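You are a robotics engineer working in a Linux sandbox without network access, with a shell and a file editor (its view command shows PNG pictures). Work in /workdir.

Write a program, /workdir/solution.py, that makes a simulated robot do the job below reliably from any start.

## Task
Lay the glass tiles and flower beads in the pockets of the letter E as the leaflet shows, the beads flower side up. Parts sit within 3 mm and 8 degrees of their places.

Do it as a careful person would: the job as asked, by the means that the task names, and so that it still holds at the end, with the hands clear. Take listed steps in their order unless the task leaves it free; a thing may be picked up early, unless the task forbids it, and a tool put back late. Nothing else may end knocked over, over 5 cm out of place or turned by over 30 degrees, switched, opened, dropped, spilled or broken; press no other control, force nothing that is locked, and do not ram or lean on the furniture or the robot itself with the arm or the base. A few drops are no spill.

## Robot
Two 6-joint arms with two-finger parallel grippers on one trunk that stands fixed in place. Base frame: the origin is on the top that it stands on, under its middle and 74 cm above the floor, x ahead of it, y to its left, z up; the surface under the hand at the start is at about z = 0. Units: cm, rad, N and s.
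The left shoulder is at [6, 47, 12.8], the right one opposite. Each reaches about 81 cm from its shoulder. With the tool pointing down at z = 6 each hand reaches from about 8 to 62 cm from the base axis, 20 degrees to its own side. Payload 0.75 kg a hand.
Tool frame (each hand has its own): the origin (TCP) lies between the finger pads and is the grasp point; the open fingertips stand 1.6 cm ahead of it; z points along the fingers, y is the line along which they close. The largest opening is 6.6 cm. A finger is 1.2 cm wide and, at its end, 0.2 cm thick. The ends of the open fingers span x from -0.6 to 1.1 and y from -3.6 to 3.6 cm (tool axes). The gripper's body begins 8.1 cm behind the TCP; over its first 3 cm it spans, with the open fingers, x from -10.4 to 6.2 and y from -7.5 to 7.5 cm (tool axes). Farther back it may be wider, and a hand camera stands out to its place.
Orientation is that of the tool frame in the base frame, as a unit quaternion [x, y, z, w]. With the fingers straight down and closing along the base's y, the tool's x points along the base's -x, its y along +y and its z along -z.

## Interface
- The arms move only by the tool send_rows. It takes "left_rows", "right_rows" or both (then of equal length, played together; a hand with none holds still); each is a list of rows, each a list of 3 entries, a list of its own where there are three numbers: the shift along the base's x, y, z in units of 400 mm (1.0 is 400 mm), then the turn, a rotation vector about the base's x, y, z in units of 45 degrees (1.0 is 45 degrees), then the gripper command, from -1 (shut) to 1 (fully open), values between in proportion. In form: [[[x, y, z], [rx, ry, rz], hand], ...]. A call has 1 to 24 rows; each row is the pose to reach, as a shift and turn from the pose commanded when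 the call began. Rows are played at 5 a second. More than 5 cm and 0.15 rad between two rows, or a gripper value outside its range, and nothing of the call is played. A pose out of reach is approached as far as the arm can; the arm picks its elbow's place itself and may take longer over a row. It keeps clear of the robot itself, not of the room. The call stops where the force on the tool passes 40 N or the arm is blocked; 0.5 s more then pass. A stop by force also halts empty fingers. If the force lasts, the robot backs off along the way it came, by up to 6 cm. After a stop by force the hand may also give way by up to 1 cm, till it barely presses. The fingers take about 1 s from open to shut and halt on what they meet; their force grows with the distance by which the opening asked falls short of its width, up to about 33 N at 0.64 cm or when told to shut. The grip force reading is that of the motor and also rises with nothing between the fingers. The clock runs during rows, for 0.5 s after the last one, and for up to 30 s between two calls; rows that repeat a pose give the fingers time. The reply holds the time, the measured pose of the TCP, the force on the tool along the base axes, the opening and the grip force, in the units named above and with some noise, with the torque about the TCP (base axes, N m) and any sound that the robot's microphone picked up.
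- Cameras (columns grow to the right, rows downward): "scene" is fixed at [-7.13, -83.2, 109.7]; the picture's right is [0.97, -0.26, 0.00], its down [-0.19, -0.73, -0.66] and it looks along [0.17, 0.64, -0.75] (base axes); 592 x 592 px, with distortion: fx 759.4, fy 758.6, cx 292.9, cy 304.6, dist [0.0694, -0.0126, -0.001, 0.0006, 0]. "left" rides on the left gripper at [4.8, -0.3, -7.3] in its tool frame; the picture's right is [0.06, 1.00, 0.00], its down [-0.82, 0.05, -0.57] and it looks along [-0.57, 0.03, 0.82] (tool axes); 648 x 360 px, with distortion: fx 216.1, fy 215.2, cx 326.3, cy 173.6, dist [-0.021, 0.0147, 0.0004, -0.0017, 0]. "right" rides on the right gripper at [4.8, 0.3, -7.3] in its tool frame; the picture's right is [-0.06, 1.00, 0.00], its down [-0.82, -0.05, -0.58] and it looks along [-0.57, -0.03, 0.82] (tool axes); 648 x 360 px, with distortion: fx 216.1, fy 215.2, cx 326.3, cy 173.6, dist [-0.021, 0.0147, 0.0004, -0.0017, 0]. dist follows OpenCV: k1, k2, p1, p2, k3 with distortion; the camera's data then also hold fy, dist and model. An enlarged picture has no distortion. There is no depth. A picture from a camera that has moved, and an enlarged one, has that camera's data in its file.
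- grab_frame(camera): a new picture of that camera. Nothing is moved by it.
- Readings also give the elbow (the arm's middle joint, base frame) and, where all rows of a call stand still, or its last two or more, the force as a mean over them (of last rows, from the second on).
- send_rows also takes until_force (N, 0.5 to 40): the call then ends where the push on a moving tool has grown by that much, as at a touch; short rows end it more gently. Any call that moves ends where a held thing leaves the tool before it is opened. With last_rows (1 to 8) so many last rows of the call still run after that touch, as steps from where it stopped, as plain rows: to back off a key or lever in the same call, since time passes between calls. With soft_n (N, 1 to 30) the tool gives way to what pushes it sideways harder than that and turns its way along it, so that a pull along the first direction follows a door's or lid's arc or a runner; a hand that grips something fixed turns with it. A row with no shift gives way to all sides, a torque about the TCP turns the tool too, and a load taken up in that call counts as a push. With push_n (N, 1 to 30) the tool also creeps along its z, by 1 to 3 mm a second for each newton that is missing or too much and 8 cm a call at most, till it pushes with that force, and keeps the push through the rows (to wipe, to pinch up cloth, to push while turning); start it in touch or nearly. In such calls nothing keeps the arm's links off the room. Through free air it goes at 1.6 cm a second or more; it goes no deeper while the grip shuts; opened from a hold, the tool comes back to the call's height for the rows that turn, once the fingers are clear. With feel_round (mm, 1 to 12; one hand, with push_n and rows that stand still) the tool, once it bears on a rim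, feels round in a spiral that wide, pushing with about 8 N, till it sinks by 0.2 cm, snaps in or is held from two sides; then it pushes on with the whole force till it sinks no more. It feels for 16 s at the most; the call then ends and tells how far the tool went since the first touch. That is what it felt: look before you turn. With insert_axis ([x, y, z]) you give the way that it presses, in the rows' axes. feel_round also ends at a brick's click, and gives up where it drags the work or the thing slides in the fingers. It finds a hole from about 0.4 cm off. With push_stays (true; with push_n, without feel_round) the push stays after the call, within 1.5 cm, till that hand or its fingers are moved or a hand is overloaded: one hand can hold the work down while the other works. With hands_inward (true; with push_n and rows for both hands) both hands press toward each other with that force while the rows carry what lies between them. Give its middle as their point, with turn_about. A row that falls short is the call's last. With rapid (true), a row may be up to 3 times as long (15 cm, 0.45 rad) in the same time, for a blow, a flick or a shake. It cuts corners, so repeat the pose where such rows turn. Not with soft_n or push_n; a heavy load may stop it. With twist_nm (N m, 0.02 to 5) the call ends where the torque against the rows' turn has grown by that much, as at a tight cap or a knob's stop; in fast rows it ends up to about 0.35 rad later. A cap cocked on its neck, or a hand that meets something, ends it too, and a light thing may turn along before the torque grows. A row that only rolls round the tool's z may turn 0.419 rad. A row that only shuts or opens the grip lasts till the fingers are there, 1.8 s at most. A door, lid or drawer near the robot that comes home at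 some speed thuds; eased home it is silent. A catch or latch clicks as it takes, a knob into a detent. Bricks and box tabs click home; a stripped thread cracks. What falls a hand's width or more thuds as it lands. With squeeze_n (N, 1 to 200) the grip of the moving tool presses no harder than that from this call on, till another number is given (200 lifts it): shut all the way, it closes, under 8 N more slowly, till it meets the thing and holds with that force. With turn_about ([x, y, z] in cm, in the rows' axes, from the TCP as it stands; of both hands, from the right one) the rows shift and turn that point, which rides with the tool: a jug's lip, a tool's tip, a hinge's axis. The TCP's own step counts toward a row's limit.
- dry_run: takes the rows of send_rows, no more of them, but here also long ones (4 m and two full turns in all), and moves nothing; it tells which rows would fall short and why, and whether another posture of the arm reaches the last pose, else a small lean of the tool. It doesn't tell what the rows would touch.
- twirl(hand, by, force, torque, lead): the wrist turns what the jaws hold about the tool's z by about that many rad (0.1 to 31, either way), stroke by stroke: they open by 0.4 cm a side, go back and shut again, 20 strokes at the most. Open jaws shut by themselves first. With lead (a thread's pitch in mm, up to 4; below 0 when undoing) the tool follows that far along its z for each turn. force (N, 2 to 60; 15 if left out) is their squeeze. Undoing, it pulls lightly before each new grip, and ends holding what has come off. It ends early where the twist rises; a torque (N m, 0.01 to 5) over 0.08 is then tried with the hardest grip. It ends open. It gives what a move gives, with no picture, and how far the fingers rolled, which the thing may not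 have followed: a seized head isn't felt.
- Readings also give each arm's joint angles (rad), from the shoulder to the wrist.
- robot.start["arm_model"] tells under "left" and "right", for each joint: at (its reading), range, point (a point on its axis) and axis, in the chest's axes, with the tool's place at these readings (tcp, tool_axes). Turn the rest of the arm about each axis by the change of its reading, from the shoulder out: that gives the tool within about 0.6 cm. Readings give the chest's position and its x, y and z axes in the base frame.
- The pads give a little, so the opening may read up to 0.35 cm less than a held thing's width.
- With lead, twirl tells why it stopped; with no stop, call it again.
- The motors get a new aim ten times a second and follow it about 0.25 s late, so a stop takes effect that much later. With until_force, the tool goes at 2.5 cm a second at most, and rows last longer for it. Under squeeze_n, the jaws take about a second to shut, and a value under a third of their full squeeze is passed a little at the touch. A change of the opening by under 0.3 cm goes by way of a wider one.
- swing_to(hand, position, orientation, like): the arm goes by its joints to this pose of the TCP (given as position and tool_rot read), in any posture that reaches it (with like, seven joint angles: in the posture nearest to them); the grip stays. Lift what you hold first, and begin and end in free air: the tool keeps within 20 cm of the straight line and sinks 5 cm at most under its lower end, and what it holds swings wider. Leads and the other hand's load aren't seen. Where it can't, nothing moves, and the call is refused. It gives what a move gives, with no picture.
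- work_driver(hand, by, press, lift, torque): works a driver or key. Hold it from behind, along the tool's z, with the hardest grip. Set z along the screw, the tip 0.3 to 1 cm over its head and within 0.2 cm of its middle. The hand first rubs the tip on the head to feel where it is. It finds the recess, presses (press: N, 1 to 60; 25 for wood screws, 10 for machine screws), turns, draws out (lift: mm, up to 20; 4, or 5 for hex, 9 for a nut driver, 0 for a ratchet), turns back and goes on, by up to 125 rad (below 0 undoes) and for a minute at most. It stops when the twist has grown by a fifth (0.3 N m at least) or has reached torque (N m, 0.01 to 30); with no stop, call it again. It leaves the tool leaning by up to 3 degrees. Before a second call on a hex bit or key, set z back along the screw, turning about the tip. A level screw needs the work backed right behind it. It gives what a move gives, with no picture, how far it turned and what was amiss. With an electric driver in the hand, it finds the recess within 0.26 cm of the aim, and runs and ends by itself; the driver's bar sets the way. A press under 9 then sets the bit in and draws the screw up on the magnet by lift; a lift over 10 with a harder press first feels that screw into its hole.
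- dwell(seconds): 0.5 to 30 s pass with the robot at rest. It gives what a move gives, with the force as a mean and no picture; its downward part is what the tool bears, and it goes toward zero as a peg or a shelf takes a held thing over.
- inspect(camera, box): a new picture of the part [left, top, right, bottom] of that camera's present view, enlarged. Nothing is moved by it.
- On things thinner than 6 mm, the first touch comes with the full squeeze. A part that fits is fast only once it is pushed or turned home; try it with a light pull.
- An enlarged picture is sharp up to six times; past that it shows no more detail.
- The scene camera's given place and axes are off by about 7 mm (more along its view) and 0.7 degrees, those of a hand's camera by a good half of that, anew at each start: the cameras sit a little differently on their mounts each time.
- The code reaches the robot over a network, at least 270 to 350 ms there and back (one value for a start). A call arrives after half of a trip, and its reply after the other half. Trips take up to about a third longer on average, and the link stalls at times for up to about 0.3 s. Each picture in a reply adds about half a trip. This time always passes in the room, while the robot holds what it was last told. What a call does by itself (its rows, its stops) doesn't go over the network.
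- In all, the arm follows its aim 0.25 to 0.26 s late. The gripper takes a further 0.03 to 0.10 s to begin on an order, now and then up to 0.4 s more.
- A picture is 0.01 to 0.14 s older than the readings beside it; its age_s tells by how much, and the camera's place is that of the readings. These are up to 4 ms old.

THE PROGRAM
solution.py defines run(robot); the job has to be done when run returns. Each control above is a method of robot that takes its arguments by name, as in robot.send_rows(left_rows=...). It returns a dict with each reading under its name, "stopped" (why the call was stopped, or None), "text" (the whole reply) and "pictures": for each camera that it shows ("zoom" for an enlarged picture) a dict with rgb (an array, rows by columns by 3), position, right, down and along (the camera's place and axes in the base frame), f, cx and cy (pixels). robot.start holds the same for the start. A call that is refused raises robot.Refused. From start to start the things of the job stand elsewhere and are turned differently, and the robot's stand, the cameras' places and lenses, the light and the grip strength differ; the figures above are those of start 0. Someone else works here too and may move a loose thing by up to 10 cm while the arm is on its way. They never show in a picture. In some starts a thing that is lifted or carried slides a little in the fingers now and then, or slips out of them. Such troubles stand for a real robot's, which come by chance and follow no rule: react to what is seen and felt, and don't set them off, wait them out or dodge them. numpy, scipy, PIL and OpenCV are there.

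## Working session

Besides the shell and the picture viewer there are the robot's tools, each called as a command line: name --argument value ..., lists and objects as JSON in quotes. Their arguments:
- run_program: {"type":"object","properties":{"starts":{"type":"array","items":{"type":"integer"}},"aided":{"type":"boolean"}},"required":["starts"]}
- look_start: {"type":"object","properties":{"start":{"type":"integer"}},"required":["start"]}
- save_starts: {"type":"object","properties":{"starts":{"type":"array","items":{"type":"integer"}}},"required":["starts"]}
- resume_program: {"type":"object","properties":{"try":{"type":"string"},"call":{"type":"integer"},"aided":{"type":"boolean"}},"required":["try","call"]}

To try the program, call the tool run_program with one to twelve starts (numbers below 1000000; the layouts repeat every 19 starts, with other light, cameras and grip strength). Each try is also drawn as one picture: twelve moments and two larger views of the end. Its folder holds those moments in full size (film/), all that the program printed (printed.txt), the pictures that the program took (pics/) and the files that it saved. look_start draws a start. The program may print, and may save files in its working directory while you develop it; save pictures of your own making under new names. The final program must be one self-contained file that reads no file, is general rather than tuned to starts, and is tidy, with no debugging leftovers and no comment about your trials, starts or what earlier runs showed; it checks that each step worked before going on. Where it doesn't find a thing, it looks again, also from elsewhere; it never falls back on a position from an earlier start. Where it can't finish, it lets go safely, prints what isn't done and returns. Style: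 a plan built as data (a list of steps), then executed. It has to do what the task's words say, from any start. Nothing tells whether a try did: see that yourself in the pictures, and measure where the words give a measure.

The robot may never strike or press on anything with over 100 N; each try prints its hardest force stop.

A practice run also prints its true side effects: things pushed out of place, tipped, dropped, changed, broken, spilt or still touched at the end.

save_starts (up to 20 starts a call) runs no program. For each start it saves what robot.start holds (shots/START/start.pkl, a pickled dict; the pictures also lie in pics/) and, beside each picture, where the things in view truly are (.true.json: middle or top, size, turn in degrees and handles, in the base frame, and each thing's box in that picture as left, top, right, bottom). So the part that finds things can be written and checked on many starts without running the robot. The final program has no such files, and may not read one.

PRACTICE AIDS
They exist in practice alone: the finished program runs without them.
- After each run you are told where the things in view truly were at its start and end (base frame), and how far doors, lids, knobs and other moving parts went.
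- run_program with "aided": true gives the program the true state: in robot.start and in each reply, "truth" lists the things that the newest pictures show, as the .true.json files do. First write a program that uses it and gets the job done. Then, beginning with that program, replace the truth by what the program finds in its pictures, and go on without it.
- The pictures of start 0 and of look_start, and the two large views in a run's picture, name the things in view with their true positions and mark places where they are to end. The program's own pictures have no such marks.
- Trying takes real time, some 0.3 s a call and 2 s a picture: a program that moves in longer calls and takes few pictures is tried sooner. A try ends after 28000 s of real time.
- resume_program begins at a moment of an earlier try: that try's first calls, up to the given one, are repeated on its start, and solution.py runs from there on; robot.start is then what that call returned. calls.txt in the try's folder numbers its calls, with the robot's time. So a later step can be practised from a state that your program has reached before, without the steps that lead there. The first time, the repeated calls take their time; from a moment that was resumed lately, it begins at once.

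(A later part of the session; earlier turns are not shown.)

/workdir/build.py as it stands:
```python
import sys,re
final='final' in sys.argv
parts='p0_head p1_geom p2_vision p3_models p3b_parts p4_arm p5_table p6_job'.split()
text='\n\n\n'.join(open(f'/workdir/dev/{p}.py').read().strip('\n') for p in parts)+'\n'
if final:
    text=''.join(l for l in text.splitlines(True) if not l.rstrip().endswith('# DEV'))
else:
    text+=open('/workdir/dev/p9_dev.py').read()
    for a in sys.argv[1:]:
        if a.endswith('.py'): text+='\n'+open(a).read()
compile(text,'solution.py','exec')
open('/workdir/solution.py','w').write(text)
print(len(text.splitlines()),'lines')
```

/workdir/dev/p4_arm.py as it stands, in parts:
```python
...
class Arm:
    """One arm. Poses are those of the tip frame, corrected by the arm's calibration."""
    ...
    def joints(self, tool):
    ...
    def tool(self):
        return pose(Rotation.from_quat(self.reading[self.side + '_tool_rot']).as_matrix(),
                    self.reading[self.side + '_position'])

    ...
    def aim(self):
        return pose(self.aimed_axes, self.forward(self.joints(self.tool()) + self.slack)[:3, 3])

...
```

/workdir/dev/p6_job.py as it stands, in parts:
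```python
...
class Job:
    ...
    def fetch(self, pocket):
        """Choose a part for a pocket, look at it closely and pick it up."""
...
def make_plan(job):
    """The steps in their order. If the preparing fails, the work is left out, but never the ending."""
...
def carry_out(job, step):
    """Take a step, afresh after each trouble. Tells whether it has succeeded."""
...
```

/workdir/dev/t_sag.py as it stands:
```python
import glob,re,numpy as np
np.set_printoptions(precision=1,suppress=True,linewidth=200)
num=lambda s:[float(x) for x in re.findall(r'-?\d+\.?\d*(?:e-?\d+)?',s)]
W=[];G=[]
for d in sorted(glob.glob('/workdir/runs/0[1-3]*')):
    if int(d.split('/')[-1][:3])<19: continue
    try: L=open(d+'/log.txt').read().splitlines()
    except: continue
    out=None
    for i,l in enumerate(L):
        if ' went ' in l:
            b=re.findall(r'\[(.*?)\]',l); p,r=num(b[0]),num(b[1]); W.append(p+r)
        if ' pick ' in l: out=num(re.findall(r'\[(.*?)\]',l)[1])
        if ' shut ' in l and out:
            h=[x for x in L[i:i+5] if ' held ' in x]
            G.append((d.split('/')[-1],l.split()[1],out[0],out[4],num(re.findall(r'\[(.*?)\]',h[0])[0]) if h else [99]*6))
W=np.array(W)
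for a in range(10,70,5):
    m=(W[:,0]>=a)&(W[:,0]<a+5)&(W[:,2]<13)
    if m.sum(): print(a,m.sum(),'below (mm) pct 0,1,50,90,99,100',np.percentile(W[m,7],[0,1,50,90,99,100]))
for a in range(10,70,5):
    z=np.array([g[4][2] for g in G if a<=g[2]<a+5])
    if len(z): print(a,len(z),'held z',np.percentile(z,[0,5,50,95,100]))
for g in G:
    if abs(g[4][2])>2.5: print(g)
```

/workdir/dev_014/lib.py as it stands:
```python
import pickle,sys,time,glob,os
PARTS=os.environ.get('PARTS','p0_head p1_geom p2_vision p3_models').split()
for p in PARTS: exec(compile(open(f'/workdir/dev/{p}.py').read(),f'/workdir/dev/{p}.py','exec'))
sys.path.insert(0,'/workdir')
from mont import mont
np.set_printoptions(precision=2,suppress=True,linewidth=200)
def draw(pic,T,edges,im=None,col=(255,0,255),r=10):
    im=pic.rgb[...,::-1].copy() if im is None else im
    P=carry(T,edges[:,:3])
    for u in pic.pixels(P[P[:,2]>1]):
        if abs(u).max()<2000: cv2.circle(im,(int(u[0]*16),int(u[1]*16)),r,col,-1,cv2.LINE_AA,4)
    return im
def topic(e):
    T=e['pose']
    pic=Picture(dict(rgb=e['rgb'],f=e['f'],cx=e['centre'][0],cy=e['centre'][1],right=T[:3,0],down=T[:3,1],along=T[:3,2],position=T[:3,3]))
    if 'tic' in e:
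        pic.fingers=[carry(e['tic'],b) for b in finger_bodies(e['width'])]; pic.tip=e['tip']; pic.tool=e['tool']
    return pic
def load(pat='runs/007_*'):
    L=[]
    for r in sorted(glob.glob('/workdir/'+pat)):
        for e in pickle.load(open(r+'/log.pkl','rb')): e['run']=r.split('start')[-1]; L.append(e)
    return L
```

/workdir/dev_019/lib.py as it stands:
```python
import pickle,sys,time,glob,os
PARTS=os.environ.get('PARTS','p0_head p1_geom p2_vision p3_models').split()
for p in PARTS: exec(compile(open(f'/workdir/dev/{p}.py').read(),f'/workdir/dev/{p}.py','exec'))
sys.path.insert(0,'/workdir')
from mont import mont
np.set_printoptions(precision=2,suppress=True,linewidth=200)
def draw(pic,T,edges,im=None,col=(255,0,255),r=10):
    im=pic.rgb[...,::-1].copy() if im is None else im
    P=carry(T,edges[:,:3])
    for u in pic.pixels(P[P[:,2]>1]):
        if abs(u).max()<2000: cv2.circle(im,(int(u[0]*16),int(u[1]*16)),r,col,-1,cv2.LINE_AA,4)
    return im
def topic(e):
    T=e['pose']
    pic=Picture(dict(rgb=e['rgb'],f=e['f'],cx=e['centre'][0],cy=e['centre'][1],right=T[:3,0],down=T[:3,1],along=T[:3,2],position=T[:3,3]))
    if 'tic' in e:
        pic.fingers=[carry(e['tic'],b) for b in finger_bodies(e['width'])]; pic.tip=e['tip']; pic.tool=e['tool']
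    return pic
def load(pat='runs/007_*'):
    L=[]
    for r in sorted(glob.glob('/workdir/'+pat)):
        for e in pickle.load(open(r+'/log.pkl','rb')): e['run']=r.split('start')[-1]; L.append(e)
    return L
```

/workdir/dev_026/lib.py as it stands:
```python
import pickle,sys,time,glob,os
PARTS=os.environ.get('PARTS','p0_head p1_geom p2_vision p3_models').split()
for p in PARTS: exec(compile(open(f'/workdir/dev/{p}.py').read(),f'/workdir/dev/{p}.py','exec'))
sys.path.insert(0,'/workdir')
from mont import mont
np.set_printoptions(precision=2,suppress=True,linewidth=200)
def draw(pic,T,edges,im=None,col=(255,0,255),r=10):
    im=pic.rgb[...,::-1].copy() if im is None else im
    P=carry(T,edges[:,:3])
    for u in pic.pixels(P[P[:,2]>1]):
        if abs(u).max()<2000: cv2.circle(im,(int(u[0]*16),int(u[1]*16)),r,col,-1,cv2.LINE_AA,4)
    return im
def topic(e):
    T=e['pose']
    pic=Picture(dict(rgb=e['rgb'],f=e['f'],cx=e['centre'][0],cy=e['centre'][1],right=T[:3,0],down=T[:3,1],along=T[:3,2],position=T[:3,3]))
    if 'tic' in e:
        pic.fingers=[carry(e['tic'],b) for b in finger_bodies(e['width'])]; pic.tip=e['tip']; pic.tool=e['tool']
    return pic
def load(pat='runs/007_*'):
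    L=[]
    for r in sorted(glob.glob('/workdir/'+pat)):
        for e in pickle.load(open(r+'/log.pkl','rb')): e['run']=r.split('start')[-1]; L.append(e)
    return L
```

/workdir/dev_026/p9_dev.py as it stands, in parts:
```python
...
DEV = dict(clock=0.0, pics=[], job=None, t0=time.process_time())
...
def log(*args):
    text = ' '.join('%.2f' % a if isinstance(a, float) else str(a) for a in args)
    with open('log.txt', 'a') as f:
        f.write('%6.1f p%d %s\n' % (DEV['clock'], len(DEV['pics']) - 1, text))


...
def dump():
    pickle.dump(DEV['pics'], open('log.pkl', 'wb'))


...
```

```bash
cd /workdir && ls runs/031_start567901 && grep -v " dry " runs/031_start567901/log.txt | grep -n "TROUBLE" | head -10; grep -v " dry " runs/031_start567901/log.txt | awk '/TROUBLE/ && !f {f=NR} {a[NR]=$0} END {for(i=f-60;i<f+40;i++) print a[i]}' | cut -c1-220
```

```text
calls.txt
film
film.png
log.pkl
log.txt
pics
printed.txt
solution.py
145: 142.7 p30 TROUBLE the letter had been moved 
146: 142.7 p30 TROUBLE the part does not go into its pocket 
168: 163.5 p32 TROUBLE no hand can look there 
179: 174.0 p32 TROUBLE no hand can look there 
189: 174.0 p32 TROUBLE no hand can look there 
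199: 174.0 p32 TROUBLE no hand can look there 
203: 174.0 p32 TROUBLE the arm has no way back 
206: 174.0 p32 TROUBLE the arm has no way back 
209: 174.0 p32 TROUBLE the arm has no way back 
212: 174.0 p32 TROUBLE the arm has no way back 
  94.4 p15   shut 2.11 [ 0.35 -0.   -6.67 -0.   -0.23 -0.  ]
  96.0 p15    step [-0.98  0.32  2.76]  
  96.0 p16   held 2.11 0.81 0.74 [ 0.36 -0.1  -0.12  0.24  0.36  0.03]
  96.0 p16   grip height [ 0.71 -0.1  -6.78  0.24  0.13  0.03]
 100.5 p16    went right [56.2   1.22  4.93  0.48  0.  ] 12 [-1.34  2.29 -5.14]
 100.5 p16 drop (0, 0) [56.2   1.22  2.73  0.48  0.  ] 0.46 3.70
 100.5 p17   still 2.11 0.94 0.82 [-0.24 -0.05  0.   -0.02  0.01  0.05]
 100.5 p17   letter 171 0.99 [ 0.51  0.24  0.7   0.63  0.16 -0.06]
 100.5 p17   MISS [-3.12 -0.9  25.32  0.92 -0.05  0.1 ] [1.3, 2.6, 2.4]
 102.4 p17    step [-3.47  0.3   0.  ] turn 
 102.4 p18   still 2.11 0.78 0.65 [-0.49 -0.01  0.    0.   -0.01  0.  ]
 102.4 p18   letter 136 1.00 [-0.33  0.45  0.87  0.64  0.08  0.06]
 102.4 p18   MISS [-0.96 -3.05 14.42  0.46  0.37 -0.4 ] [-4.0, -11.4, -0.3]
 104.1 p18    step [-0.63 -1.64 -0.79]  
 104.1 p19   still 2.11 0.85 0.83 [-0.21 -0.03 -0.    0.02  0.04  0.08]
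 104.1 p19   letter 124 1.00 [-0.87  0.7   0.72  0.65  0.06 -0.05]
 104.1 p19   MISS [ 1.6  -0.76  8.46  0.35 -0.03 -0.3 ] [2.1, 5.3, 2.4]
 106.0 p19    step [-0.57 -1.59 -0.67]  
 106.0 p20   still 2.11 0.83 0.83 [-0.21 -0.04 -0.    0.02  0.07 -0.13]
 106.0 p20   letter 124 0.99 [-0.66  0.61  0.84  0.55  0.05 -0.01]
 106.0 p20   MISS [ 1.46 -0.66  8.2   0.36  0.07 -0.28] [0.7, 0.3, -0.4]
 107.8 p20    step [-0.25 -0.45 -0.57]  
 107.8 p21   still 2.11 0.85 0.84 [-0.22 -0.04 -0.   -0.    0.1  -0.04]
 107.8 p21   letter 124 1.00 [-0.45  0.76  0.61  0.57  0.07  0.14]
 107.8 p21   MISS [ 0.26 -0.07  8.26  0.53  0.36 -0.27] [2.1, 2.8, -1.0]
 109.5 p21    step [ 0.51  0.59 -0.85]  touch
 109.5 p22   still 2.11 0.92 0.84 [-0.22 -0.03 -0.   -0.01  0.02 -0.19]
 109.5 p22   letter 105 0.98 [-0.78  0.58  0.7   0.65  0.11 -0.1 ]
 109.5 p22   MISS [-0.46  0.51  1.61  0.54  0.4  -0.29] [3.7, 7.4, 1.4]
 111.3 p22    step [ 0.53  0.62 -0.71]  touch
 114.2 p22    step [-1.08 -1.91 -6.99]  
 114.2 p23   letter 177 0.99 [-0.63  0.73  0.68  0.7   0.23  0.08]
 114.2 p23 SEATED? green 0.81 0.13 green 0.88 [-0.58  0.39 -0.38 -0.02  0.09 -0.18] 0.22
 114.2 p23 ===== lay the green tile of row 1, column 3
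 114.2 p23 choose (0, 2) green [[0.0, 0.0, 1.6, 1.6], [0.0, 0.1, 3.5, 3.5], [0.1, 0.1, 4.5, 5.5], [0.1, 0.1, 4.6, 6.8]]
 118.6 p23    went right [60.16  0.6   8.    0.    0.38] 9 [ 4.17 -3.07 20.5 ]
 118.6 p24   part green green [0.96 0.85 0.36 0.34] [  0.72  -0.38  -0.84   0.14   0.2  -16.38] at [ 57.12 -12.27  -0.08] 0.15
 118.6 p24   outlined 0.99 1.00
 122.4 p24    went right [61.8   0.6   3.03  0.69  0.38] 7 [ -0.64  -0.9  -12.97]
 122.4 p24 pick right green [ 57.12 -12.27  -0.08] [61.8   0.6   0.63  0.69  0.38] 0.97 3.70  
 122.4 p25   part green green [0.95 0.84] [ 1.32 -1.24 -0.07  0.28 -0.32 -0.15] at [ 57.27 -12.18  -0.09] 0.18
 122.4 p25   outlined 0.95 1.00
 124.4 p25    step [1.8  1.52 1.39] turn 
 125.7 p25    step [ 2.73 -0.31  1.85]  
 126.9 p25    step [-0.5  -2.36  1.63]  
 126.9 p26   part green green [0.99 0.92] [-0.02 -0.22 -0.67  0.19 -0.28  0.09] at [ 57.29 -12.19  -0.16] 0.11
 126.9 p26   outlined 0.99 1.00
 126.9 p26   grip miss [ 0.3   2.45 -0.96]
 129.2 p26   shut 2.11 [-4.55  0.   -4.83 -0.   21.52 -0.  ]
 130.8 p26    step [-3.96 -2.15 -7.39]  
 130.8 p27   held 2.11 0.97 0.83 [-0.73 -0.14 -6.82 -0.08  0.33  0.79]
 130.8 p27   grip height [ -7.72  -0.14 -10.9    0.07  21.85   0.79]
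 135.7 p27    went right [62.06  1.26  5.55  0.42  0.38] 14 [-1.88  0.86 18.35]
 135.7 p27 drop (0, 2) [62.06  1.26  3.35  0.42  0.38] 0.06 3.70
 135.7 p28   still 2.11 0.39 0.20 [ 0.21 -0.33  0.    0.01 -0.01 -0.28]
 135.7 p29   held 2.11 0.61 0.49 [-4.01 -0.05  6.25  0.31  7.65 -0.86]
 135.7 p29   grip height [-9.12 -0.23 -3.61  0.16 29.5  -0.12]
 135.7 p29   letter 43 0.26 [-9.09 20.39 -8.13  1.66 -3.64 -9.  ]
 142.7 p29    went right [56.58  1.12 20.    0.    0.38] 7 [-3.06 -2.24 10.58]
 142.7 p30 find letter 354 0.96 [290.4  187.5   25.     0.     0.    85.85]
 142.7 p30 TROUBLE the letter had been moved 
 142.7 p30 TROUBLE the part does not go into its pocket 
 142.7 p30 set down [13.  9.  0.] [57.05  1.45  0.76  0.05  0.51] 0.00
 150.6 p30    went right [54.44  1.44  5.29  0.05  0.51] 8 [ 2.21  3.03 -0.48]
 150.6 p31   still 2.11 0.47 0.28 [-0.17 -0.03  0.   -0.   -0.01  0.4 ]
 150.6 p32   held 2.11 0.71 0.54 [-2.86 -0.23 -3.18 -0.32 24.26 -0.86]
 150.6 p32 NOTE poor hold
 150.6 p32   grip height [-13.17  -0.45  -4.97  -0.36  53.76  -0.86]
 156.6 p32    went right [56.81  1.45  2.86  0.07  0.94] 15 [-1.79 -2.25 -9.  ]
 158.0 p32    step [-3.84  1.38  0.09] turn 
 159.2 p32    step [-2.28 -1.65 -3.67]  touch
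 160.5 p32    step [-1.71 -2.05 -4.38]  touch
 160.5 p32   put [13.18  9.22  0.23]
 163.5 p32    step [ 4.53 -2.8  -3.91]  
 163.5 p32 choose (0, 2) green [[0.4, 0.1, 4.2, 0.1], [0.5, 0.1, 4.9, 0.1], [0.5, 0.1, 4.2, 0.1], [0.4, 0.1, 4.7, 0.1]]
 163.5 p32    no route right [49.85  0.78  8.    0.    0.  ]
 163.5 p32    no route right [47.93  0.78  8.    0.    0.26]
 163.5 p32    no route right [49.72  0.79  8.    0.49  0.  ]
 163.5 p32    no route right [49.67  0.77  8.   -0.49  0.  ]
 163.5 p32    no route right [48.85  0.78 13.    0.    0.  ]
 163.5 p32    no route right [46.95  0.78  8.    0.    0.38]
 163.5 p32    no route right [45.67  0.78  8.    0.    0.52]
 163.5 p32    no route right [48.04  0.77  8.    0.51  0.26]
 163.5 p32 TROUBLE no hand can look there 
 174.0 p32    step [ 6.7  -1.25  0.38]  
 174.0 p32 choose (0, 2) green [[0.4, 0.1, 7.2, 0.1], [0.5, 0.1, 7.9, 0.1], [0.5, 0.1, 7.2, 0.1], [0.4, 0.1, 7.7, 0.1]]
 174.0 p32    no route right [49.85  0.78  8.    0.    0.  ]
 174.0 p32    no route right [47.93  0.78  8.    0.    0.26]
 174.0 p32    no route right [49.72  0.79  8.    0.49  0.  ]
 174.0 p32    no route right [49.67  0.77  8.   -0.49  0.  ]
 174.0 p32    no route right [48.85  0.78 13.    0.    0.  ]
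 174.0 p32    no route right [46.95  0.78  8.    0.    0.38]
 174.0 p32    no route right [45.67  0.78  8.    0.    0.52]
 174.0 p32    no route right [48.04  0.77  8.    0.51  0.26]
 174.0 p32 TROUBLE no hand can look there 
 174.0 p32 choose (0, 2) green [[0.4, 0.1, 10.2, 0.1], [0.5, 0.1, 10.9, 0.1], [0.5, 0.1, 10.2, 0.1], [0.4, 0.1, 10.7, 0.1]]
 174.0 p32    no route right [49.85  0.78  8.    0.    0.  ]
 174.0 p32    no route right [47.93  0.78  8.    0.    0.26]
 174.0 p32    no route right [49.72  0.79  8.    0.49  0.  ]
 174.0 p32    no route right [49.67  0.77  8.   -0.49  0.  ]
```

```bash
cd /workdir && head -5 runs/031_start567901/calls.txt | cut -c1-300; python3 dev/t_sag.py | cut -c1-200
```

```text
1 0.2 s inspect
2 3.4 s send_rows
3 6.6 s send_rows
4 6.9 s inspect
5 8.4 s dry_run
10 35 below (mm) pct 0,1,50,90,99,100 [-7.  -6.8 -3.  -1.9 -1.  -0.8]
15 157 below (mm) pct 0,1,50,90,99,100 [-17.4 -13.6  -3.9  -1.8  -0.1   2.3]
20 259 below (mm) pct 0,1,50,90,99,100 [-23.6 -18.5  -4.5  -2.    0.9   2.2]
25 256 below (mm) pct 0,1,50,90,99,100 [-17.  -14.   -4.7  -2.2   0.7   1.9]
30 472 below (mm) pct 0,1,50,90,99,100 [-17.1 -14.   -4.5  -0.3   2.1   3.5]
35 486 below (mm) pct 0,1,50,90,99,100 [-18.  -11.1  -3.8   1.6   4.3   5.2]
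40 610 below (mm) pct 0,1,50,90,99,100 [-11.9 -10.2  -2.3   2.4   4.5   6.7]
45 833 below (mm) pct 0,1,50,90,99,100 [-14.3 -11.   -1.7   3.3   6.3  10.6]
50 1089 below (mm) pct 0,1,50,90,99,100 [-15.7 -12.8  -1.1   4.7   8.2  15.9]
55 727 below (mm) pct 0,1,50,90,99,100 [-15.4 -13.9  -2.4   5.7   9.4  17.2]
60 277 below (mm) pct 0,1,50,90,99,100 [-13.9 -13.1  -2.3   7.2  12.7  20.5]
65 14 below (mm) pct 0,1,50,90,99,100 [-12.4 -12.2  -8.1   4.2   5.8   5.9]
10 34 held z [-0.2 -0.1  0.4  0.7  1.9]
15 63 held z [-0.6 -0.3  0.3  0.7  1.1]
20 106 held z [-0.6 -0.3  0.3  1.   2.3]
25 119 held z [-0.5 -0.3  0.2  1.1  2.3]
30 154 held z [-0.9 -0.4  0.1  0.9  1.4]
35 151 held z [-1.4 -0.7  0.1  0.8  2.9]
40 134 held z [-1.3 -0.7 -0.1  0.4  0.7]
45 150 held z [-1.7 -0.9 -0.1  0.5  1.5]
50 91 held z [-2.7 -1.7 -0.2  0.4  1.6]
55 59 held z [-4.  -3.4 -0.4  0.8  2.3]
60 34 held z [-6.8 -3.3 -0.6 35.4 99. ]
65 3 held z [-3.  -3.  -3.   0.1  0.4]
('019_start32', 'p168', 61.11, 0.38, [-0.55, 0.06, -3.1, -0.18, 0.27, 0.12])
('019_start33', 'p74', 59.46, 0.21, [-0.47, -0.04, -2.58, -0.07, 0.89, 0.04])
('019_start33', 'p184', 55.25, 0.0, [-0.11, 0.08, -3.32, 0.1, 0.3, -0.09])
('023_start31', 'p13', 35.98, 0.0, [-0.54, 0.13, 2.85, 0.09, 10.73, 0.27])
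('023_start46', 'p82', 55.54, 0.0, [-0.16, 0.06, -2.9, 0.07, -0.05, -0.34])
('023_start51', 'p162', 59.36, 0.21, [-0.61, 0.07, -2.85, -0.03, 0.12, -0.29])
('023_start52', 'p77', 59.26, 0.21, [-0.29, -0.11, -3.36, -0.45, 0.04, 0.16])
('023_start59', 'p23', 65.99, 0.56, [-5.47, -0.01, -2.95, -0.01, 27.78, 1.13])
('024_start1007', 'p51', 61.3, 0.21, [-1.33, 0.1, -2.56, -0.04, -0.34, 0.01])
('024_start1014', 'p92', 62.57, 0.38, [-0.47, -0.0, -3.53, 0.02, 0.02, -0.03])
('026_start52', 'p118', 56.22, 0.0, [-0.51, -0.09, -3.57, 0.36, 0.86, -0.2])
('029_start70002', 'p150', 55.77, 0.21, [-0.48, 0.05, -2.76, -0.3, 0.18, 0.18])
('029_start70003', 'p69', 62.39, 0.38, [-0.25, 0.04, -2.59, 0.06, -0.24, 0.51])
('029_start70004', 'p147', 58.97, 0.21, [-0.83, -0.04, -4.02, -0.15, -0.26, -0.32])
('029_start70007', 'p145', 55.64, 0.0, [-0.21, -0.12, -2.84, 0.01, -0.57, -0.26])
('029_start70011', 'p90', 53.58, 0.21, [-0.5, -0.06, -2.58, 0.29, -0.01, -0.08])
('030_start123457', 'p137', 56.19, 0.0, [-0.74, -0.06, -3.43, -0.23, 0.14, 0.75])
('030_start70013', 'p100', 52.48, 0.0, [0.38, 0.01, -2.72, 0.02, -1.52, -0.12])
('030_start70015', 'p64', 61.29, 0.21, [99, 99, 99, 99, 99, 99])
('031_start567901', 'p26', 61.8, 0.38, [-0.73, -0.14, -6.82, -0.08, 0.33, 0.79])
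('031_start70015', 'p63', 61.28, 0.21, [99, 99, 99, 99, 99, 99])
('031_start70017', 'p26', 65.99, 0.56, [-5.29, -0.01, -3.03, -0.05, 26.32, 1.19])
```

```bash
cd /workdir && cp -r dev dev_031 && cat > dev/probe_grip.py <<'EOF'
_send = Arm.send
SENDS = []
def send(self, aims, touching=False):
    before, last, slack = self.tool(), self.aim(), self.slack
    try:
        _send(self, aims, touching)
    finally:
        SENDS.append(dict(side=self.side, last=last, aims=aims, before=before, after=self.tool(), slack0=slack, slack1=self.slack, touching=touching,
                          opening=self.opening, q=self.reading[self.side + '_joint angles'], clock=self.reading['clock'], pic=len(DEV['pics']) - 1))
        log('      send', len(aims), 'cmd', (aims[-1] - last)[:3, 3] * 10, 'moved', (self.tool() - before)[:3, 3] * 10, 'slack', self.slack[:3] * 1000, 'dq', (self.joints(self.tool()) - self.joints(before))[:3] * 1000)
Arm.send = send
def real_run(robot):
    job, prepared = Job(robot), True
    for step in make_plan(job):
        log('=====', step.name)
        try:
            step.action(*step.args)
        except Trouble as t:
            log('TROUBLE', t)
            break
        if len(job.table.filled) >= 9: break
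    pickle.dump((dict((k, v) for k, v in robot.start.items() if k != 'pictures'), SENDS), open('sends.pkl', 'wb'))
EOF
python3 build.py dev/probe_grip.py
```

```text
1899 lines
```

run_program --starts '[567901,70015]'

```text
start 567901: the program ran to its end; ended at 24 s after 16 calls; force stops 0; side effects: none; picture: runs/032_start567901/film.png
truly, at the start (base frame, cm): pocketed ee letter middle [34.0, 11.2, 1.3], turned 96.0 degrees; glass tile middle [25.5, 24.6, 1.0], turned -178.0 degrees; glass tile middle [47.4, 24.7, 0.6], turned -11.0 degrees; glass tile middle [28.1, 37.4, 1.0], turned -13.0 degrees; flower bead middle [37.0, 24.4, 1.0], turned 137.0 degrees; glass tile middle [40.0, 46.2, 0.6], turned -179.0 degrees; glass tile middle [47.1, 41.4, 0.6], turned -3.0 degrees; flower bead middle [34.2, 35.2, 1.0], turned -150.0 degrees; glass tile middle [31.1, 48.3, 0.6], turned -101.0 degrees; glass tile middle [34.6, -21.4, 0.6], turned -68.0 degrees; flower bead middle [45.8, -18.8, 0.6], turned 93.0 degrees; glass tile middle [46.6, 0.4, 0.6], turned -44.0 degrees; glass tile middle [32.6, 0.8, 0.6], turned -87.0 degrees; glass tile middle [57.1, -12.9, 0.6], turned -108.0 degrees; glass tile middle [17.3, 13.9, 0.6], turned 143.0 degrees; glass tile middle [40.3, -13.4, 1.0], turned 167.0 degrees
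truly, at the end (base frame, cm): pocketed ee letter middle [40.1, 10.9, 1.3], turned 96.0 degrees; glass tile middle [25.5, 24.6, 1.0], turned -178.0 degrees; glass tile middle [47.4, 24.7, 0.6], turned -11.0 degrees; glass tile middle [28.1, 37.4, 1.0], turned -13.0 degrees; flower bead middle [37.0, 24.4, 1.0], turned 137.0 degrees; glass tile middle [40.0, 46.2, 0.6], turned -179.0 degrees; glass tile middle [47.1, 41.4, 0.6], turned -3.0 degrees; flower bead middle [34.2, 35.2, 1.0], turned -150.0 degrees; glass tile middle [31.1, 48.3, 0.6], turned -101.0 degrees; glass tile middle [34.6, -21.4, 0.6], turned -68.0 degrees; flower bead middle [45.8, -18.8, 0.6], turned 93.0 degrees; glass tile middle [46.6, 0.4, 0.6], turned -44.0 degrees; glass tile middle [32.6, 0.8, 0.6], turned -87.0 degrees; glass tile middle [57.1, -12.9, 0.6], turned -108.0 degrees; glass tile middle [17.3, 13.9, 0.6], turned 143.0 degrees; glass tile middle [40.3, -13.4, 1.0], turned 167.0 degrees

start 70015: the program ran to its end; ended at 84 s after 48 calls; force stops 0; side effects: none; picture: runs/032_start70015/film.png
truly, at the start (base frame, cm): pocketed ee letter middle [34.9, 6.2, 1.3], turned 92.0 degrees; glass tile middle [49.9, 27.9, 0.6], turned -94.0 degrees; glass tile middle [7.4, 11.8, 0.6], turned 34.0 degrees; glass tile middle [5.3, 30.1, 0.6], turned -34.0 degrees; flower bead middle [40.0, 40.0, 0.6], turned 62.0 degrees; glass tile middle [11.7, 19.4, 0.6], turned -35.0 degrees; glass tile middle [18.7, 10.9, 0.6], turned 106.0 degrees; flower bead middle [41.6, 24.4, 0.6], turned 133.0 degrees; glass tile middle [43.0, -7.3, 0.6], turned -26.0 degrees; glass tile middle [6.0, -14.5, 0.6], turned -180.0 degrees; flower bead middle [9.1, -25.4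, 0.6], turned -110.0 degrees; glass tile middle [41.3, -25.3, 0.6], turned 72.0 degrees; glass tile middle [32.6, -34.5, 0.6], turned 47.0 degrees; glass tile middle [43.9, -12.6, 0.6], turned -72.0 degrees; glass tile middle [17.6, 2.8, 0.6], turned 50.0 degrees; glass tile middle [35.8, -23.3, 1.0], turned -179.0 degrees
truly, at the end (base frame, cm): pocketed ee letter middle [34.9, 6.2, 1.3], turned 92.0 degrees; glass tile middle [49.9, 27.9, 0.6], turned -94.0 degrees; glass tile middle [7.4, 11.8, 0.6], turned 34.0 degrees; glass tile middle [5.3, 30.1, 0.6], turned -34.0 degrees; flower bead middle [40.0, 40.0, 0.6], turned 62.0 degrees; glass tile middle [11.7, 19.4, 0.6], turned -35.0 degrees; glass tile middle [18.7, 10.9, 0.6], turned 106.0 degrees; flower bead middle [41.6, 24.4, 0.6], turned 133.0 degrees; glass tile middle [43.0, -7.3, 0.6], turned -26.0 degrees; glass tile middle [6.0, -14.5, 0.6], turned -180.0 degrees; flower bead middle [9.1, -25.4, 0.6], turned -110.0 degrees; glass tile middle [41.3, -25.3, 0.6], turned 72.0 degrees; glass tile middle [32.6, -34.5, 0.6], turned 47.0 degrees; glass tile middle [43.9, -12.6, 0.6], turned -72.0 degrees; glass tile middle [17.6, 2.8, 0.6], turned 50.0 degrees; glass tile middle [32.7, -18.4, 1.0], turned -175.0 degrees
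```

```bash
cd /workdir && python3 - <<'EOF'
s=open('dev/probe_grip.py').read()
a=s.index('        try:\n            step.action'); b=s.index('        if len(job.table.filled)')
s=s[:a]+'''        if 'lay the green tile of row 1, column 3' in step.name and robot.start['right_position'][0] and job.table.letter[0, 3] > 38:
            try:
                job.fetch((0, 2))
            except Trouble as t:
                log('TROUBLE', t)
            break
        if not carry_out(job, step): break
'''+s[b:]
s=s.replace('>= 9','>= 6')
open('dev/probe_grip.py','w').write(s)
EOF
grep -n "shut\|=====" runs/031_start70015/log.txt | head -24 | cut -c1-120; python3 build.py dev/probe_grip.py
```

```text
1:   0.0 p-1 ===== find the letter and the leaflet
4:   6.9 p1 ===== calibrate the left hand
17:  20.5 p4 ===== calibrate the right hand
31:  38.8 p7 ===== match the two hands
42:  58.6 p9 ===== measure the leaflet
46:  68.4 p10 ===== list the parts
69:  73.1 p11 ===== lay the green tile of row 1, column 1
88:  90.2 p15   shut 2.08 [ 0.26  0.   -5.23  0.    0.07  0.  ]
123: 111.8 p24 ===== lay the green tile of row 1, column 3
137: 124.8 p27   shut 2.08 [-1.11 -0.   -6.43  0.   10.71  0.  ]
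178: 147.9 p37 ===== lay the green tile of row 4, column 3
193: 167.6 p40   shut 2.08 [  1.61  -0.    -7.07   0.   -12.03  -0.  ]
225: 186.6 p48 ===== lay the green tile of row 7, column 1
239: 205.7 p51   shut 2.08 [  2.87   0.    -6.35   0.   -32.5   -0.  ]
272: 243.6 p59 ===== lay the green tile of row 7, column 3
294: 264.1 p63   shut 0.00 [-0.58 -0.   -6.08  0.   11.57 -0.  ]
315: 311.1 p68   shut 2.08 [-2.39 -0.   -6.65 -0.   21.09 -0.  ]
343: 340.4 p73   shut 2.08 [ 0.35  0.   -7.3   0.    0.27 -0.  ]
371: 357.5 p80 ===== lay the yellow tile of row 1, column 2
398: 384.9 p85   shut 2.08 [-1.07  0.   -6.47  0.    0.47 -0.  ]
438: 407.2 p95 ===== lay the yellow tile of row 3, column 1
453: 425.8 p98   shut 2.08 [-0.12 -0.   -5.97  0.    0.23  0.  ]
481: 442.0 p105 ===== lay the yellow tile of row 5, column 1
496: 456.5 p108   shut 2.08 [-0.52  0.   -5.08  0.    0.27 -0.  ]
1901 lines
```

run_program --starts '[567901,70015]'

```text
start 567901: the program ran to its end; ended at 307 s after 236 calls; force stops 0; side effects: none; picture: runs/033_start567901/film.png
truly, at the start (base frame, cm): pocketed ee letter middle [34.0, 11.2, 1.3], turned 96.0 degrees; glass tile middle [25.5, 24.6, 1.0], turned -178.0 degrees; glass tile middle [47.4, 24.7, 0.6], turned -11.0 degrees; glass tile middle [28.1, 37.4, 1.0], turned -13.0 degrees; flower bead middle [37.0, 24.4, 1.0], turned 137.0 degrees; glass tile middle [40.0, 46.2, 0.6], turned -179.0 degrees; glass tile middle [47.1, 41.4, 0.6], turned -3.0 degrees; flower bead middle [34.2, 35.2, 1.0], turned -150.0 degrees; glass tile middle [31.1, 48.3, 0.6], turned -101.0 degrees; glass tile middle [34.6, -21.4, 0.6], turned -68.0 degrees; flower bead middle [45.8, -18.8, 0.6], turned 93.0 degrees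; glass tile middle [46.6, 0.4, 0.6], turned -44.0 degrees; glass tile middle [32.6, 0.8, 0.6], turned -87.0 degrees; glass tile middle [57.1, -12.9, 0.6], turned -108.0 degrees; glass tile middle [17.3, 13.9, 0.6], turned 143.0 degrees; glass tile middle [40.3, -13.4, 1.0], turned 167.0 degrees
truly, at the end (base frame, cm): pocketed ee letter middle [34.2, 11.3, 1.3], turned 96.0 degrees; glass tile middle [43.7, 7.8, 2.7], turned -174.0 degrees; glass tile middle [47.4, 24.7, 0.6], turned -11.0 degrees; glass tile middle [43.0, 13.8, 2.7], turned -84.0 degrees; flower bead middle [37.0, 24.4, 1.0], turned 137.0 degrees; glass tile middle [40.0, 46.2, 0.6], turned -179.0 degrees; glass tile middle [47.1, 41.4, 0.6], turned -3.0 degrees; flower bead middle [34.2, 35.2, 1.0], turned -150.0 degrees; glass tile middle [31.1, 48.3, 0.6], turned -101.0 degrees; glass tile middle [25.8, 5.9, 2.7], turned -84.0 degrees; flower bead middle [45.8, -18.8, 0.6], turned 93.0 degrees; glass tile middle [25.5, 8.9, 2.7], turned -84.0 degrees; glass tile middle [32.6, 0.8, 0.6], turned -89.0 degrees; glass tile middle [25.2, 11.8, 2.7], turned -84.0 degrees; glass tile middle [17.3, 13.9, 0.6], turned 143.0 degrees; glass tile middle [34.0, 12.9, 2.7], turned -174.0 degrees

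start 70015: the program ran to its end; ended at 377 s after 262 calls; force stops 0; side effects: none; picture: runs/033_start70015/film.png
truly, at the start (base frame, cm): pocketed ee letter middle [34.9, 6.2, 1.3], turned 92.0 degrees; glass tile middle [49.9, 27.9, 0.6], turned -94.0 degrees; glass tile middle [7.4, 11.8, 0.6], turned 34.0 degrees; glass tile middle [5.3, 30.1, 0.6], turned -34.0 degrees; flower bead middle [40.0, 40.0, 0.6], turned 62.0 degrees; glass tile middle [11.7, 19.4, 0.6], turned -35.0 degrees; glass tile middle [18.7, 10.9, 0.6], turned 106.0 degrees; flower bead middle [41.6, 24.4, 0.6], turned 133.0 degrees; glass tile middle [43.0, -7.3, 0.6], turned -26.0 degrees; glass tile middle [6.0, -14.5, 0.6], turned -180.0 degrees; flower bead middle [9.1, -25.4, 0.6], turned -110.0 degrees; glass tile middle [41.3, -25.3, 0.6], turned 72.0 degrees; glass tile middle [32.6, -34.5, 0.6], turned 47.0 degrees; glass tile middle [43.9, -12.6, 0.6], turned -72.0 degrees; glass tile middle [17.6, 2.8, 0.6], turned 50.0 degrees; glass tile middle [35.8, -23.3, 1.0], turned -179.0 degrees
truly, at the end (base frame, cm): pocketed ee letter middle [34.8, 6.4, 1.3], turned 93.0 degrees; glass tile middle [44.0, 2.4, 2.7], turned 3.0 degrees; glass tile middle [7.4, 11.8, 0.6], turned 34.0 degrees; glass tile middle [34.7, 7.9, 2.7], turned 3.0 degrees; flower bead middle [40.0, 40.0, 0.6], turned 62.0 degrees; glass tile middle [11.7, 19.4, 0.6], turned -35.0 degrees; glass tile middle [18.7, 10.9, 0.6], turned 106.0 degrees; flower bead middle [41.6, 24.4, 0.6], turned 133.0 degrees; glass tile middle [43.0, -7.3, 0.6], turned -26.0 degrees; glass tile middle [43.7, 8.4, 2.7], turned -177.0 degrees; flower bead middle [9.1, -25.4, 0.6], turned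 -110.0 degrees; glass tile middle [25.9, 4.3, 2.7], turned 93.0 degrees; glass tile middle [32.6, -34.5, 0.6], turned 47.0 degrees; glass tile middle [25.7, 7.4, 2.7], turned 4.0 degrees; glass tile middle [17.6, 2.8, 0.6], turned 50.0 degrees; glass tile middle [26.0, 1.3, 2.7], turned -87.0 degrees
```

```bash
cd /workdir && for r in 033_start567901 033_start70015; do echo == $r; grep -v " dry " runs/$r/log.txt | awk '/ pick /{p=($0 ~ /\[(5[5-9]|6[0-9])\.[0-9]* +[-0-9. ]+\] [0-9]/)} p{print} / grip height/{p=0} /TROUBLE/{if(p){p=0}}' | grep -v "outlined\|  part " | cut -c1-190; done
```

```text
== 033_start567901
 123.7 p24 pick right green [ 57.17 -12.23  -0.16] [61.87  0.6   0.55  0.68  0.38] 0.98 3.70  
 125.7 p25       send 3 cmd [ -1.18  -1.58 -23.21] moved [ -0.4  -3.8 -25.6] slack [ 2.2  18.33 -5.08] dq [-0.29 -5.76 95.84]
 125.7 p25    step [1.39 1.85 0.69] turn 
 126.9 p25       send 2 cmd [ 2.12  2.3  -9.58] moved [ 0.8  0.5 -9.6] slack [ 2.2  18.36 -7.  ] dq [ 0.91 17.47 -1.87]
 126.9 p25    step [ 0.69  1.4  -0.7 ]  
 126.9 p26   grip miss [-0.68 -0.6   0.83]
 129.2 p26       send 2 cmd [ 0.93 -1.09  8.79] moved [-0.6 -0.4 -0.5] slack [ -1.11   8.01 -17.54] dq [ 0.82  1.85 -3.33]
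 129.2 p26   shut 2.11 [-2.22  0.   -7.68  0.   21.51 -0.  ]
 130.9 p26       send 4 cmd [ 2.63 -0.2  32.89] moved [ 2.4  1.3 24.1] slack [ -2.2  -18.42   5.53] dq [ -0.04   8.21 -99.11]
 130.9 p26    step [-2.49 -1.41  0.98]  
 130.9 p27   held 2.11 0.96 0.82 [ 1.4  -0.19  0.37 -0.31 -0.33 -0.31]
 130.9 p27   grip height [-0.78 -0.19 -7.85 -0.36 21.18 -0.25]
 278.4 p68 pick left yellow [46.65  0.96 -0.01] [61.42 -0.85  0.66  0.11  0.21] 1.14 3.70  
 280.4 p69       send 3 cmd [ -2.84  -0.88 -21.49] moved [ -3.7   0.1 -26.4] slack [ 2.2 15.9 -7. ] dq [ 7.64  3.51 81.69]
 280.4 p69    step [ 3.05 -3.38  9.24] turn 
 281.8 p69       send 2 cmd [ 3.03 -3.85  6.55] moved [ 4.4 -4.6 16. ] slack [ 2.2  18.77 -3.21] dq [ -0.06   8.35 -66.92]
 281.8 p69    step [-1.59  1.32 -7.6 ]  
 283.1 p69       send 2 cmd [-1.73  1.69 -4.22] moved [-1.7  1.6 -9.3] slack [1.95 2.96 7.  ] dq [ 0.76  5.14 19.33]
 283.1 p69    step [ 0.24 -0.4   1.6 ]  
 284.3 p69       send 2 cmd [  0.27   1.25 -12.58] moved [ -0.2   0.2 -10.3] slack [0.22 8.85 2.81] dq [ 0.    1.02 33.32]
 284.3 p69    step [ 0.27 -0.6   1.94]  
 285.6 p69       send 2 cmd [-0.09 -1.98 -0.02] moved [ 0.  -0.4  0.9] slack [ 2.2 18.7 -7. ] dq [ 0.14 -2.2   1.67]
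 285.6 p69    step [ 0.23 -0.16  1.06]  
 285.6 p70   grip miss [-0.08 -0.28 -0.52]
 287.5 p70       send 2 cmd [1.61 0.06 9.37] moved [ 0.6 -0.5  7.2] slack [ 0.11 16.13 -9.47] dq [ -0.16  -0.73 -22.82]
 287.5 p70   shut 2.11 [-1.42  0.   -6.04  0.   11.55 -0.  ]
 288.9 p70       send 3 cmd [ 2.34 -0.59 28.43] moved [ 2.3 -2.3 31.7] slack [-2.2  10.69  7.  ] dq [   0.69   -1.24 -102.19]
 288.9 p70    step [-2.23  2.36 -6.62]  
 288.9 p71   held 2.11 0.92 0.83 [-0.3   0.08 -1.02  0.02  1.68  0.03]
 288.9 p71   grip height [-1.92  0.08 -6.98  0.02 13.23  0.03]
== 033_start70015
 241.0 p54 pick left green [  5.44 -14.3    0.22] [61.29 -1.58  0.89  0.03  0.21] 1.05 3.70  
 243.1 p55       send 3 cmd [ -2.47   2.53 -26.15] moved [ -0.2   4.  -32.8] slack [ 2.2  16.49 -7.  ] dq [  7.85   2.07 103.73]
 243.1 p55    step [-2.2  -3.42  7.21] turn 
 244.4 p55       send 2 cmd [-2.11 -3.64  5.02] moved [-1.5 -2.6  7.4] slack [ 2.2 18.4 -7. ] dq [  2.71   3.87 -31.51]
 244.4 p55    step [-0.7  -0.72 -1.19]  
 245.8 p55       send 3 cmd [ -0.64   2.11 -15.57] moved [ -0.5   0.1 -11.7] slack [ 2.2  16.54  7.  ] dq [ 0.89  4.5  31.02]
 245.8 p55    step [-0.1  -0.82  0.51]  
 245.8 p56   grip miss [-0.07  0.86 -0.62]
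 248.1 p56       send 2 cmd [ 0.9  -2.89 12.37] moved [-0.4 -1.3  8.3] slack [-0.56 17.66 -8.86] dq [  1.2    3.32 -34.48]
 248.1 p56   shut 0.00 [-0.4  -0.   -6.15 -0.   11.6   0.  ]
 249.6 p56       send 3 cmd [-0.52 -2.3  26.04] moved [-0.2 -3.2 26.3] slack [0.92 7.75 7.  ] dq [  -0.55    7.5  -101.81]
 249.6 p56    step [ 0.11  3.33 -1.27]  
 249.6 p56 TROUBLE the part is not in the fingers 
 287.7 p59 pick left green [  5.83 -14.82  -0.04] [61.8  -1.57  0.67  0.02  0.38] 0.75 3.70  
 289.7 p60       send 3 cmd [ -6.26   5.71 -18.66] moved [ -4.3   6.2 -24.2] slack [ 2.2  12.82  1.96] dq [15.82  1.64 78.49]
 289.7 p60    step [-1.62 -1.14  2.65] turn 
 291.0 p60       send 2 cmd [-1.45 -3.53 -8.29] moved [-0.5 -1.2 -7.2] slack [ 2.2  18.34 -7.  ] dq [ 1.54 16.23 -6.46]
 291.0 p60    step [-1.09 -0.02 -1.15]  
 292.2 p60       send 2 cmd [-0.83  2.73  1.02] moved [-1.4  0.9 -3. ] slack [1.16 6.48 1.27] dq [ 2.59  0.06 10.36]
 292.2 p60    step [ 0.35 -0.94  1.84]  
 292.2 p61   grip miss [-0.54  0.83 -1.06]
 294.1 p61       send 2 cmd [ 0.55 -1.15  4.46] moved [ 0.4  0.7 -0.5] slack [  0.29   6.16 -15.12] dq [-0.15 -1.06  3.3 ]
 294.1 p61   shut 2.08 [-1.37 -0.   -5.98 -0.   20.8   0.  ]
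 295.7 p61       send 4 cmd [ 1.06 -2.8  37.74] moved [ 0.1 -2.1 27. ] slack [ -1.7  -16.01  -6.9 ] dq [  0.02  -8.33 -82.22]
 295.7 p61    step [-0.64  1.9  -1.97]  
 295.7 p62   held 2.08 0.98 0.92 [ 0.24  0.06  0.43 -0.16  0.08 -0.02]
 295.7 p62   grip height [-0.99  0.06 -5.67 -0.16 20.88  0.01]
```

```bash
cd /workdir && ls dev shots | tr '\n' ' '; echo; cat dev/ed.py; grep -n "CRUISE" dev/p*.py; cat dev/mkresume.py; cat dev/resume.py | cut -c1-200 | head -40
```

```text
dev: b1.py b2.py c1.py e2.py e3.py e4.py ed.py endview.py inject.py k1.py k2.py k3.py k4.py l0.py l1.py lf.py lib.py lint.py mkresume.py o1.pkl p0_head.py p1_geom.py p2_vision.py p3_models.py p3b_parts.py p4_arm.py p5_table.py p6_job.py p9_dev.py probe_fr.py probe_grip.py probe_mount.py probe_sh.py probe_sh2.py q1.py q2.py q3.py resume.py s1.py s2.py s3.py s4.py show.py t1.py t10.py t11.py t12.py t2.py t3.py t4.py t5.py t6.py t7.py t8.py t9.py t_back.py t_band.py t_cal.py t_cov.py t_drag.py t_exam.py t_fing.py t_first.py t_hue.py t_l223.py t_leaf.py t_leaf2.py t_lost.py t_lost2.py t_lscene.py t_lz.py t_lz2.py t_meas.py t_meas2.py t_meas3.py t_mount.py t_off.py t_reach.py t_sag.py t_scorr.py t_scorr2.py t_seat.py t_seat2.py t_seat3.py t_seat4.py t_seat5.py t_serr.py t_spots.py t_tray.py t_tray2.py v1.py v2.py v3.py  shots: 0 1 10 1011 11 12 13 14 15 16 17 18 2 20 3 4 5 6 7 8 9 
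def sub(f,a,b,n=1):
    f='/workdir/dev/'+f+('' if f.endswith('.py') else '.py')
    s=open(f).read(); assert s.count(a)>=1 and (n==0 or s.count(a)==n),(f,s.count(a),a); open(f,'w').write(s.replace(a,b))
dev/p5_table.py:5:GRIP_HEIGHT, CRUISE = 0.62, 5.8
dev/p5_table.py:165:    strain = max(arm.strain(tip), arm.strain(shift(z=max(CRUISE - tip[2, 3], 0)) @ tip))
dev/p5_table.py:229:        raised = [np.r_[p[:2], max(p[2], CRUISE + lift), p[3:]] for p in (start, end)]
dev/p6_job.py:617:            tip, rise = arm.tip(), CRUISE - arm.tip()[2, 3]
# usage: mkresume.py RUNDIR START PICINDEX FIRSTSTEP : a harness that restores the job's state from a run's log
import sys,pickle,base64,zlib,numpy as np
d,s,k,first=sys.argv[1],sys.argv[2],int(sys.argv[3]),sys.argv[4]
P=pickle.load(open(f'/workdir/runs/{d}/log.pkl','rb'))[:k+1]
st=pickle.load(open(f'/workdir/shots/{s}/start.pkl','rb'))
for p in st['pictures'].values(): p['rgb']=np.zeros_like(p['rgb'])
st.pop('truth',None)
state=dict(start=st,last=P[-1],arms={side:[e for e in P if e.get('side')==side][-1] for side in ('left','right')})
blob=base64.b64encode(zlib.compress(pickle.dumps(state))).decode()
open('/workdir/dev/resume.py','w').write(f'''
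import base64, zlib
STATE = pickle.loads(zlib.decompress(base64.b64decode({blob!r})))
class Wrap:
    def __init__(self, robot): self.r, self.start = robot, STATE['start']
    def __getattr__(self, name): return getattr(self.r, name)
def real_run(robot):
    job = Job(Wrap(robot)); now = robot.dwell(seconds=0.5); t = job.table; e = STATE['last']
    for arm in job.arms:
        a = STATE['arms'][arm.side]; arm.reading, arm.errors, arm.tip_in_camera = now, a['errors'], a['tic']
        arm.aimed_axes = arm.tool()[:3, :3]; arm.opening = arm.width = min(now[arm.side + '_grip_width'], 6.6)
    t.letter, t.leaflet, t.filled = e['letter'], e['leaflet'], list(e['filled'])
    t.loose = [Part(c, p) for c, p, m in e['loose']]
    job.scenes = [job.scene()]
    plan = make_plan(job); i = [s.name for s in plan].index({first!r})
    for step in plan[i:i + 1] + plan[-3:]:
        log('=====', step.name); carry_out(job, step)
''')

import base64, zlib
STATE = pickle.loads(zlib.decompress(base64.b64decode('eJzt2HucVHX9MPAFdgExS5GfqRiheVkvrCyX5SpnBGrUFbxWmBAu7MDutjDL7mwgaoqJiK6CMmhoEkVeU58UM03zrJj+1BTLS4KmxuINsKASpdR8zszsrtwWfHx8vfKP9/vF68w53+vne9s5w
class Wrap:
    def __init__(self, robot): self.r, self.start = robot, STATE['start']
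    def __getattr__(self, name): return getattr(self.r, name)
def real_run(robot):
    job = Job(Wrap(robot)); now = robot.dwell(seconds=0.5); t = job.table; e = STATE['last']
    for arm in job.arms:
        a = STATE['arms'][arm.side]; arm.reading, arm.errors, arm.tip_in_camera = now, a['errors'], a['tic']
        arm.aimed_axes = arm.tool()[:3, :3]; arm.opening = arm.width = min(now[arm.side + '_grip_width'], 6.6)
    t.letter, t.leaflet, t.filled = e['letter'], e['leaflet'], list(e['filled'])
    t.loose = [Part(c, p) for c, p, m in e['loose']]
    job.scenes = [job.scene()]
    plan = make_plan(job); i = [s.name for s in plan].index('lay the blue bead of row 4, column 4')
    for step in plan[i:i + 1] + plan[-3:]:
        log('=====', step.name); carry_out(job, step)
```

```bash
cd /workdir && for f in dev/t_plan.py dev/t_reach.py dev/t_askew.py; do [ -f $f ] && (echo "## $f"; cat $f); done; awk '$2>=155 && $2<=176' runs/031_start567901/calls.txt | awk '$4!="dry_run"' | head -20
```

```text
## dev/t_reach.py
import os
os.environ['PARTS']='p0_head p1_geom p2_vision p3_models p3b_parts p4_arm p5_table'
exec(open('/workdir/dev/lib.py').read())
O=pickle.load(open('/workdir/runs/018_start18/reach.pkl','rb'))
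import collections
print(collections.Counter(o[5] for o in O))
code={}
for i in range(0,len(O),5):
    print(O[i][:3],' '.join('%5.1f%s'%(o[4],code.setdefault(o[5],'abcdefg'[len(code)])) for o in O[i:i+5]))
print(code)
print()
pts,_=hand_points(3.7)
def tipat(r,b,z,turn,lean): return pointing([r*np.cos(b),r*np.sin(b),z],b+turn,lean)
rows=[]
for b,z,turn,lean,r,why in O:
    if r>=18 or 'joint' in why: continue
    P=carry(tipat(r+0.25,b,z,turn,lean),pts); rad=np.hypot(P[:,0],P[:,1])
    low=P[:,2]<16
    k=np.argmin(np.where(low,rad,99)); rows.append((b,z,turn,np.degrees(lean),r,rad[k],P[k,2],*pts[k]))
R=np.array(rows)
for t in sorted(set(R[:,2])):
    for l in sorted(set(R[:,3].round())):
        q=R[(R[:,2]==t)&(R[:,3].round()==l)]
        if len(q): print(t,l,'min rad',q[:,5].round(1),'z',q[:,6].round(),q[0,7:])
104 156.6 s send_rows
105 158.0 s send_rows
106 159.2 s send_rows
107 160.5 s send_rows
108 161.7 s send_rows
109 163.5 s send_rows
134 174.0 s send_rows
```

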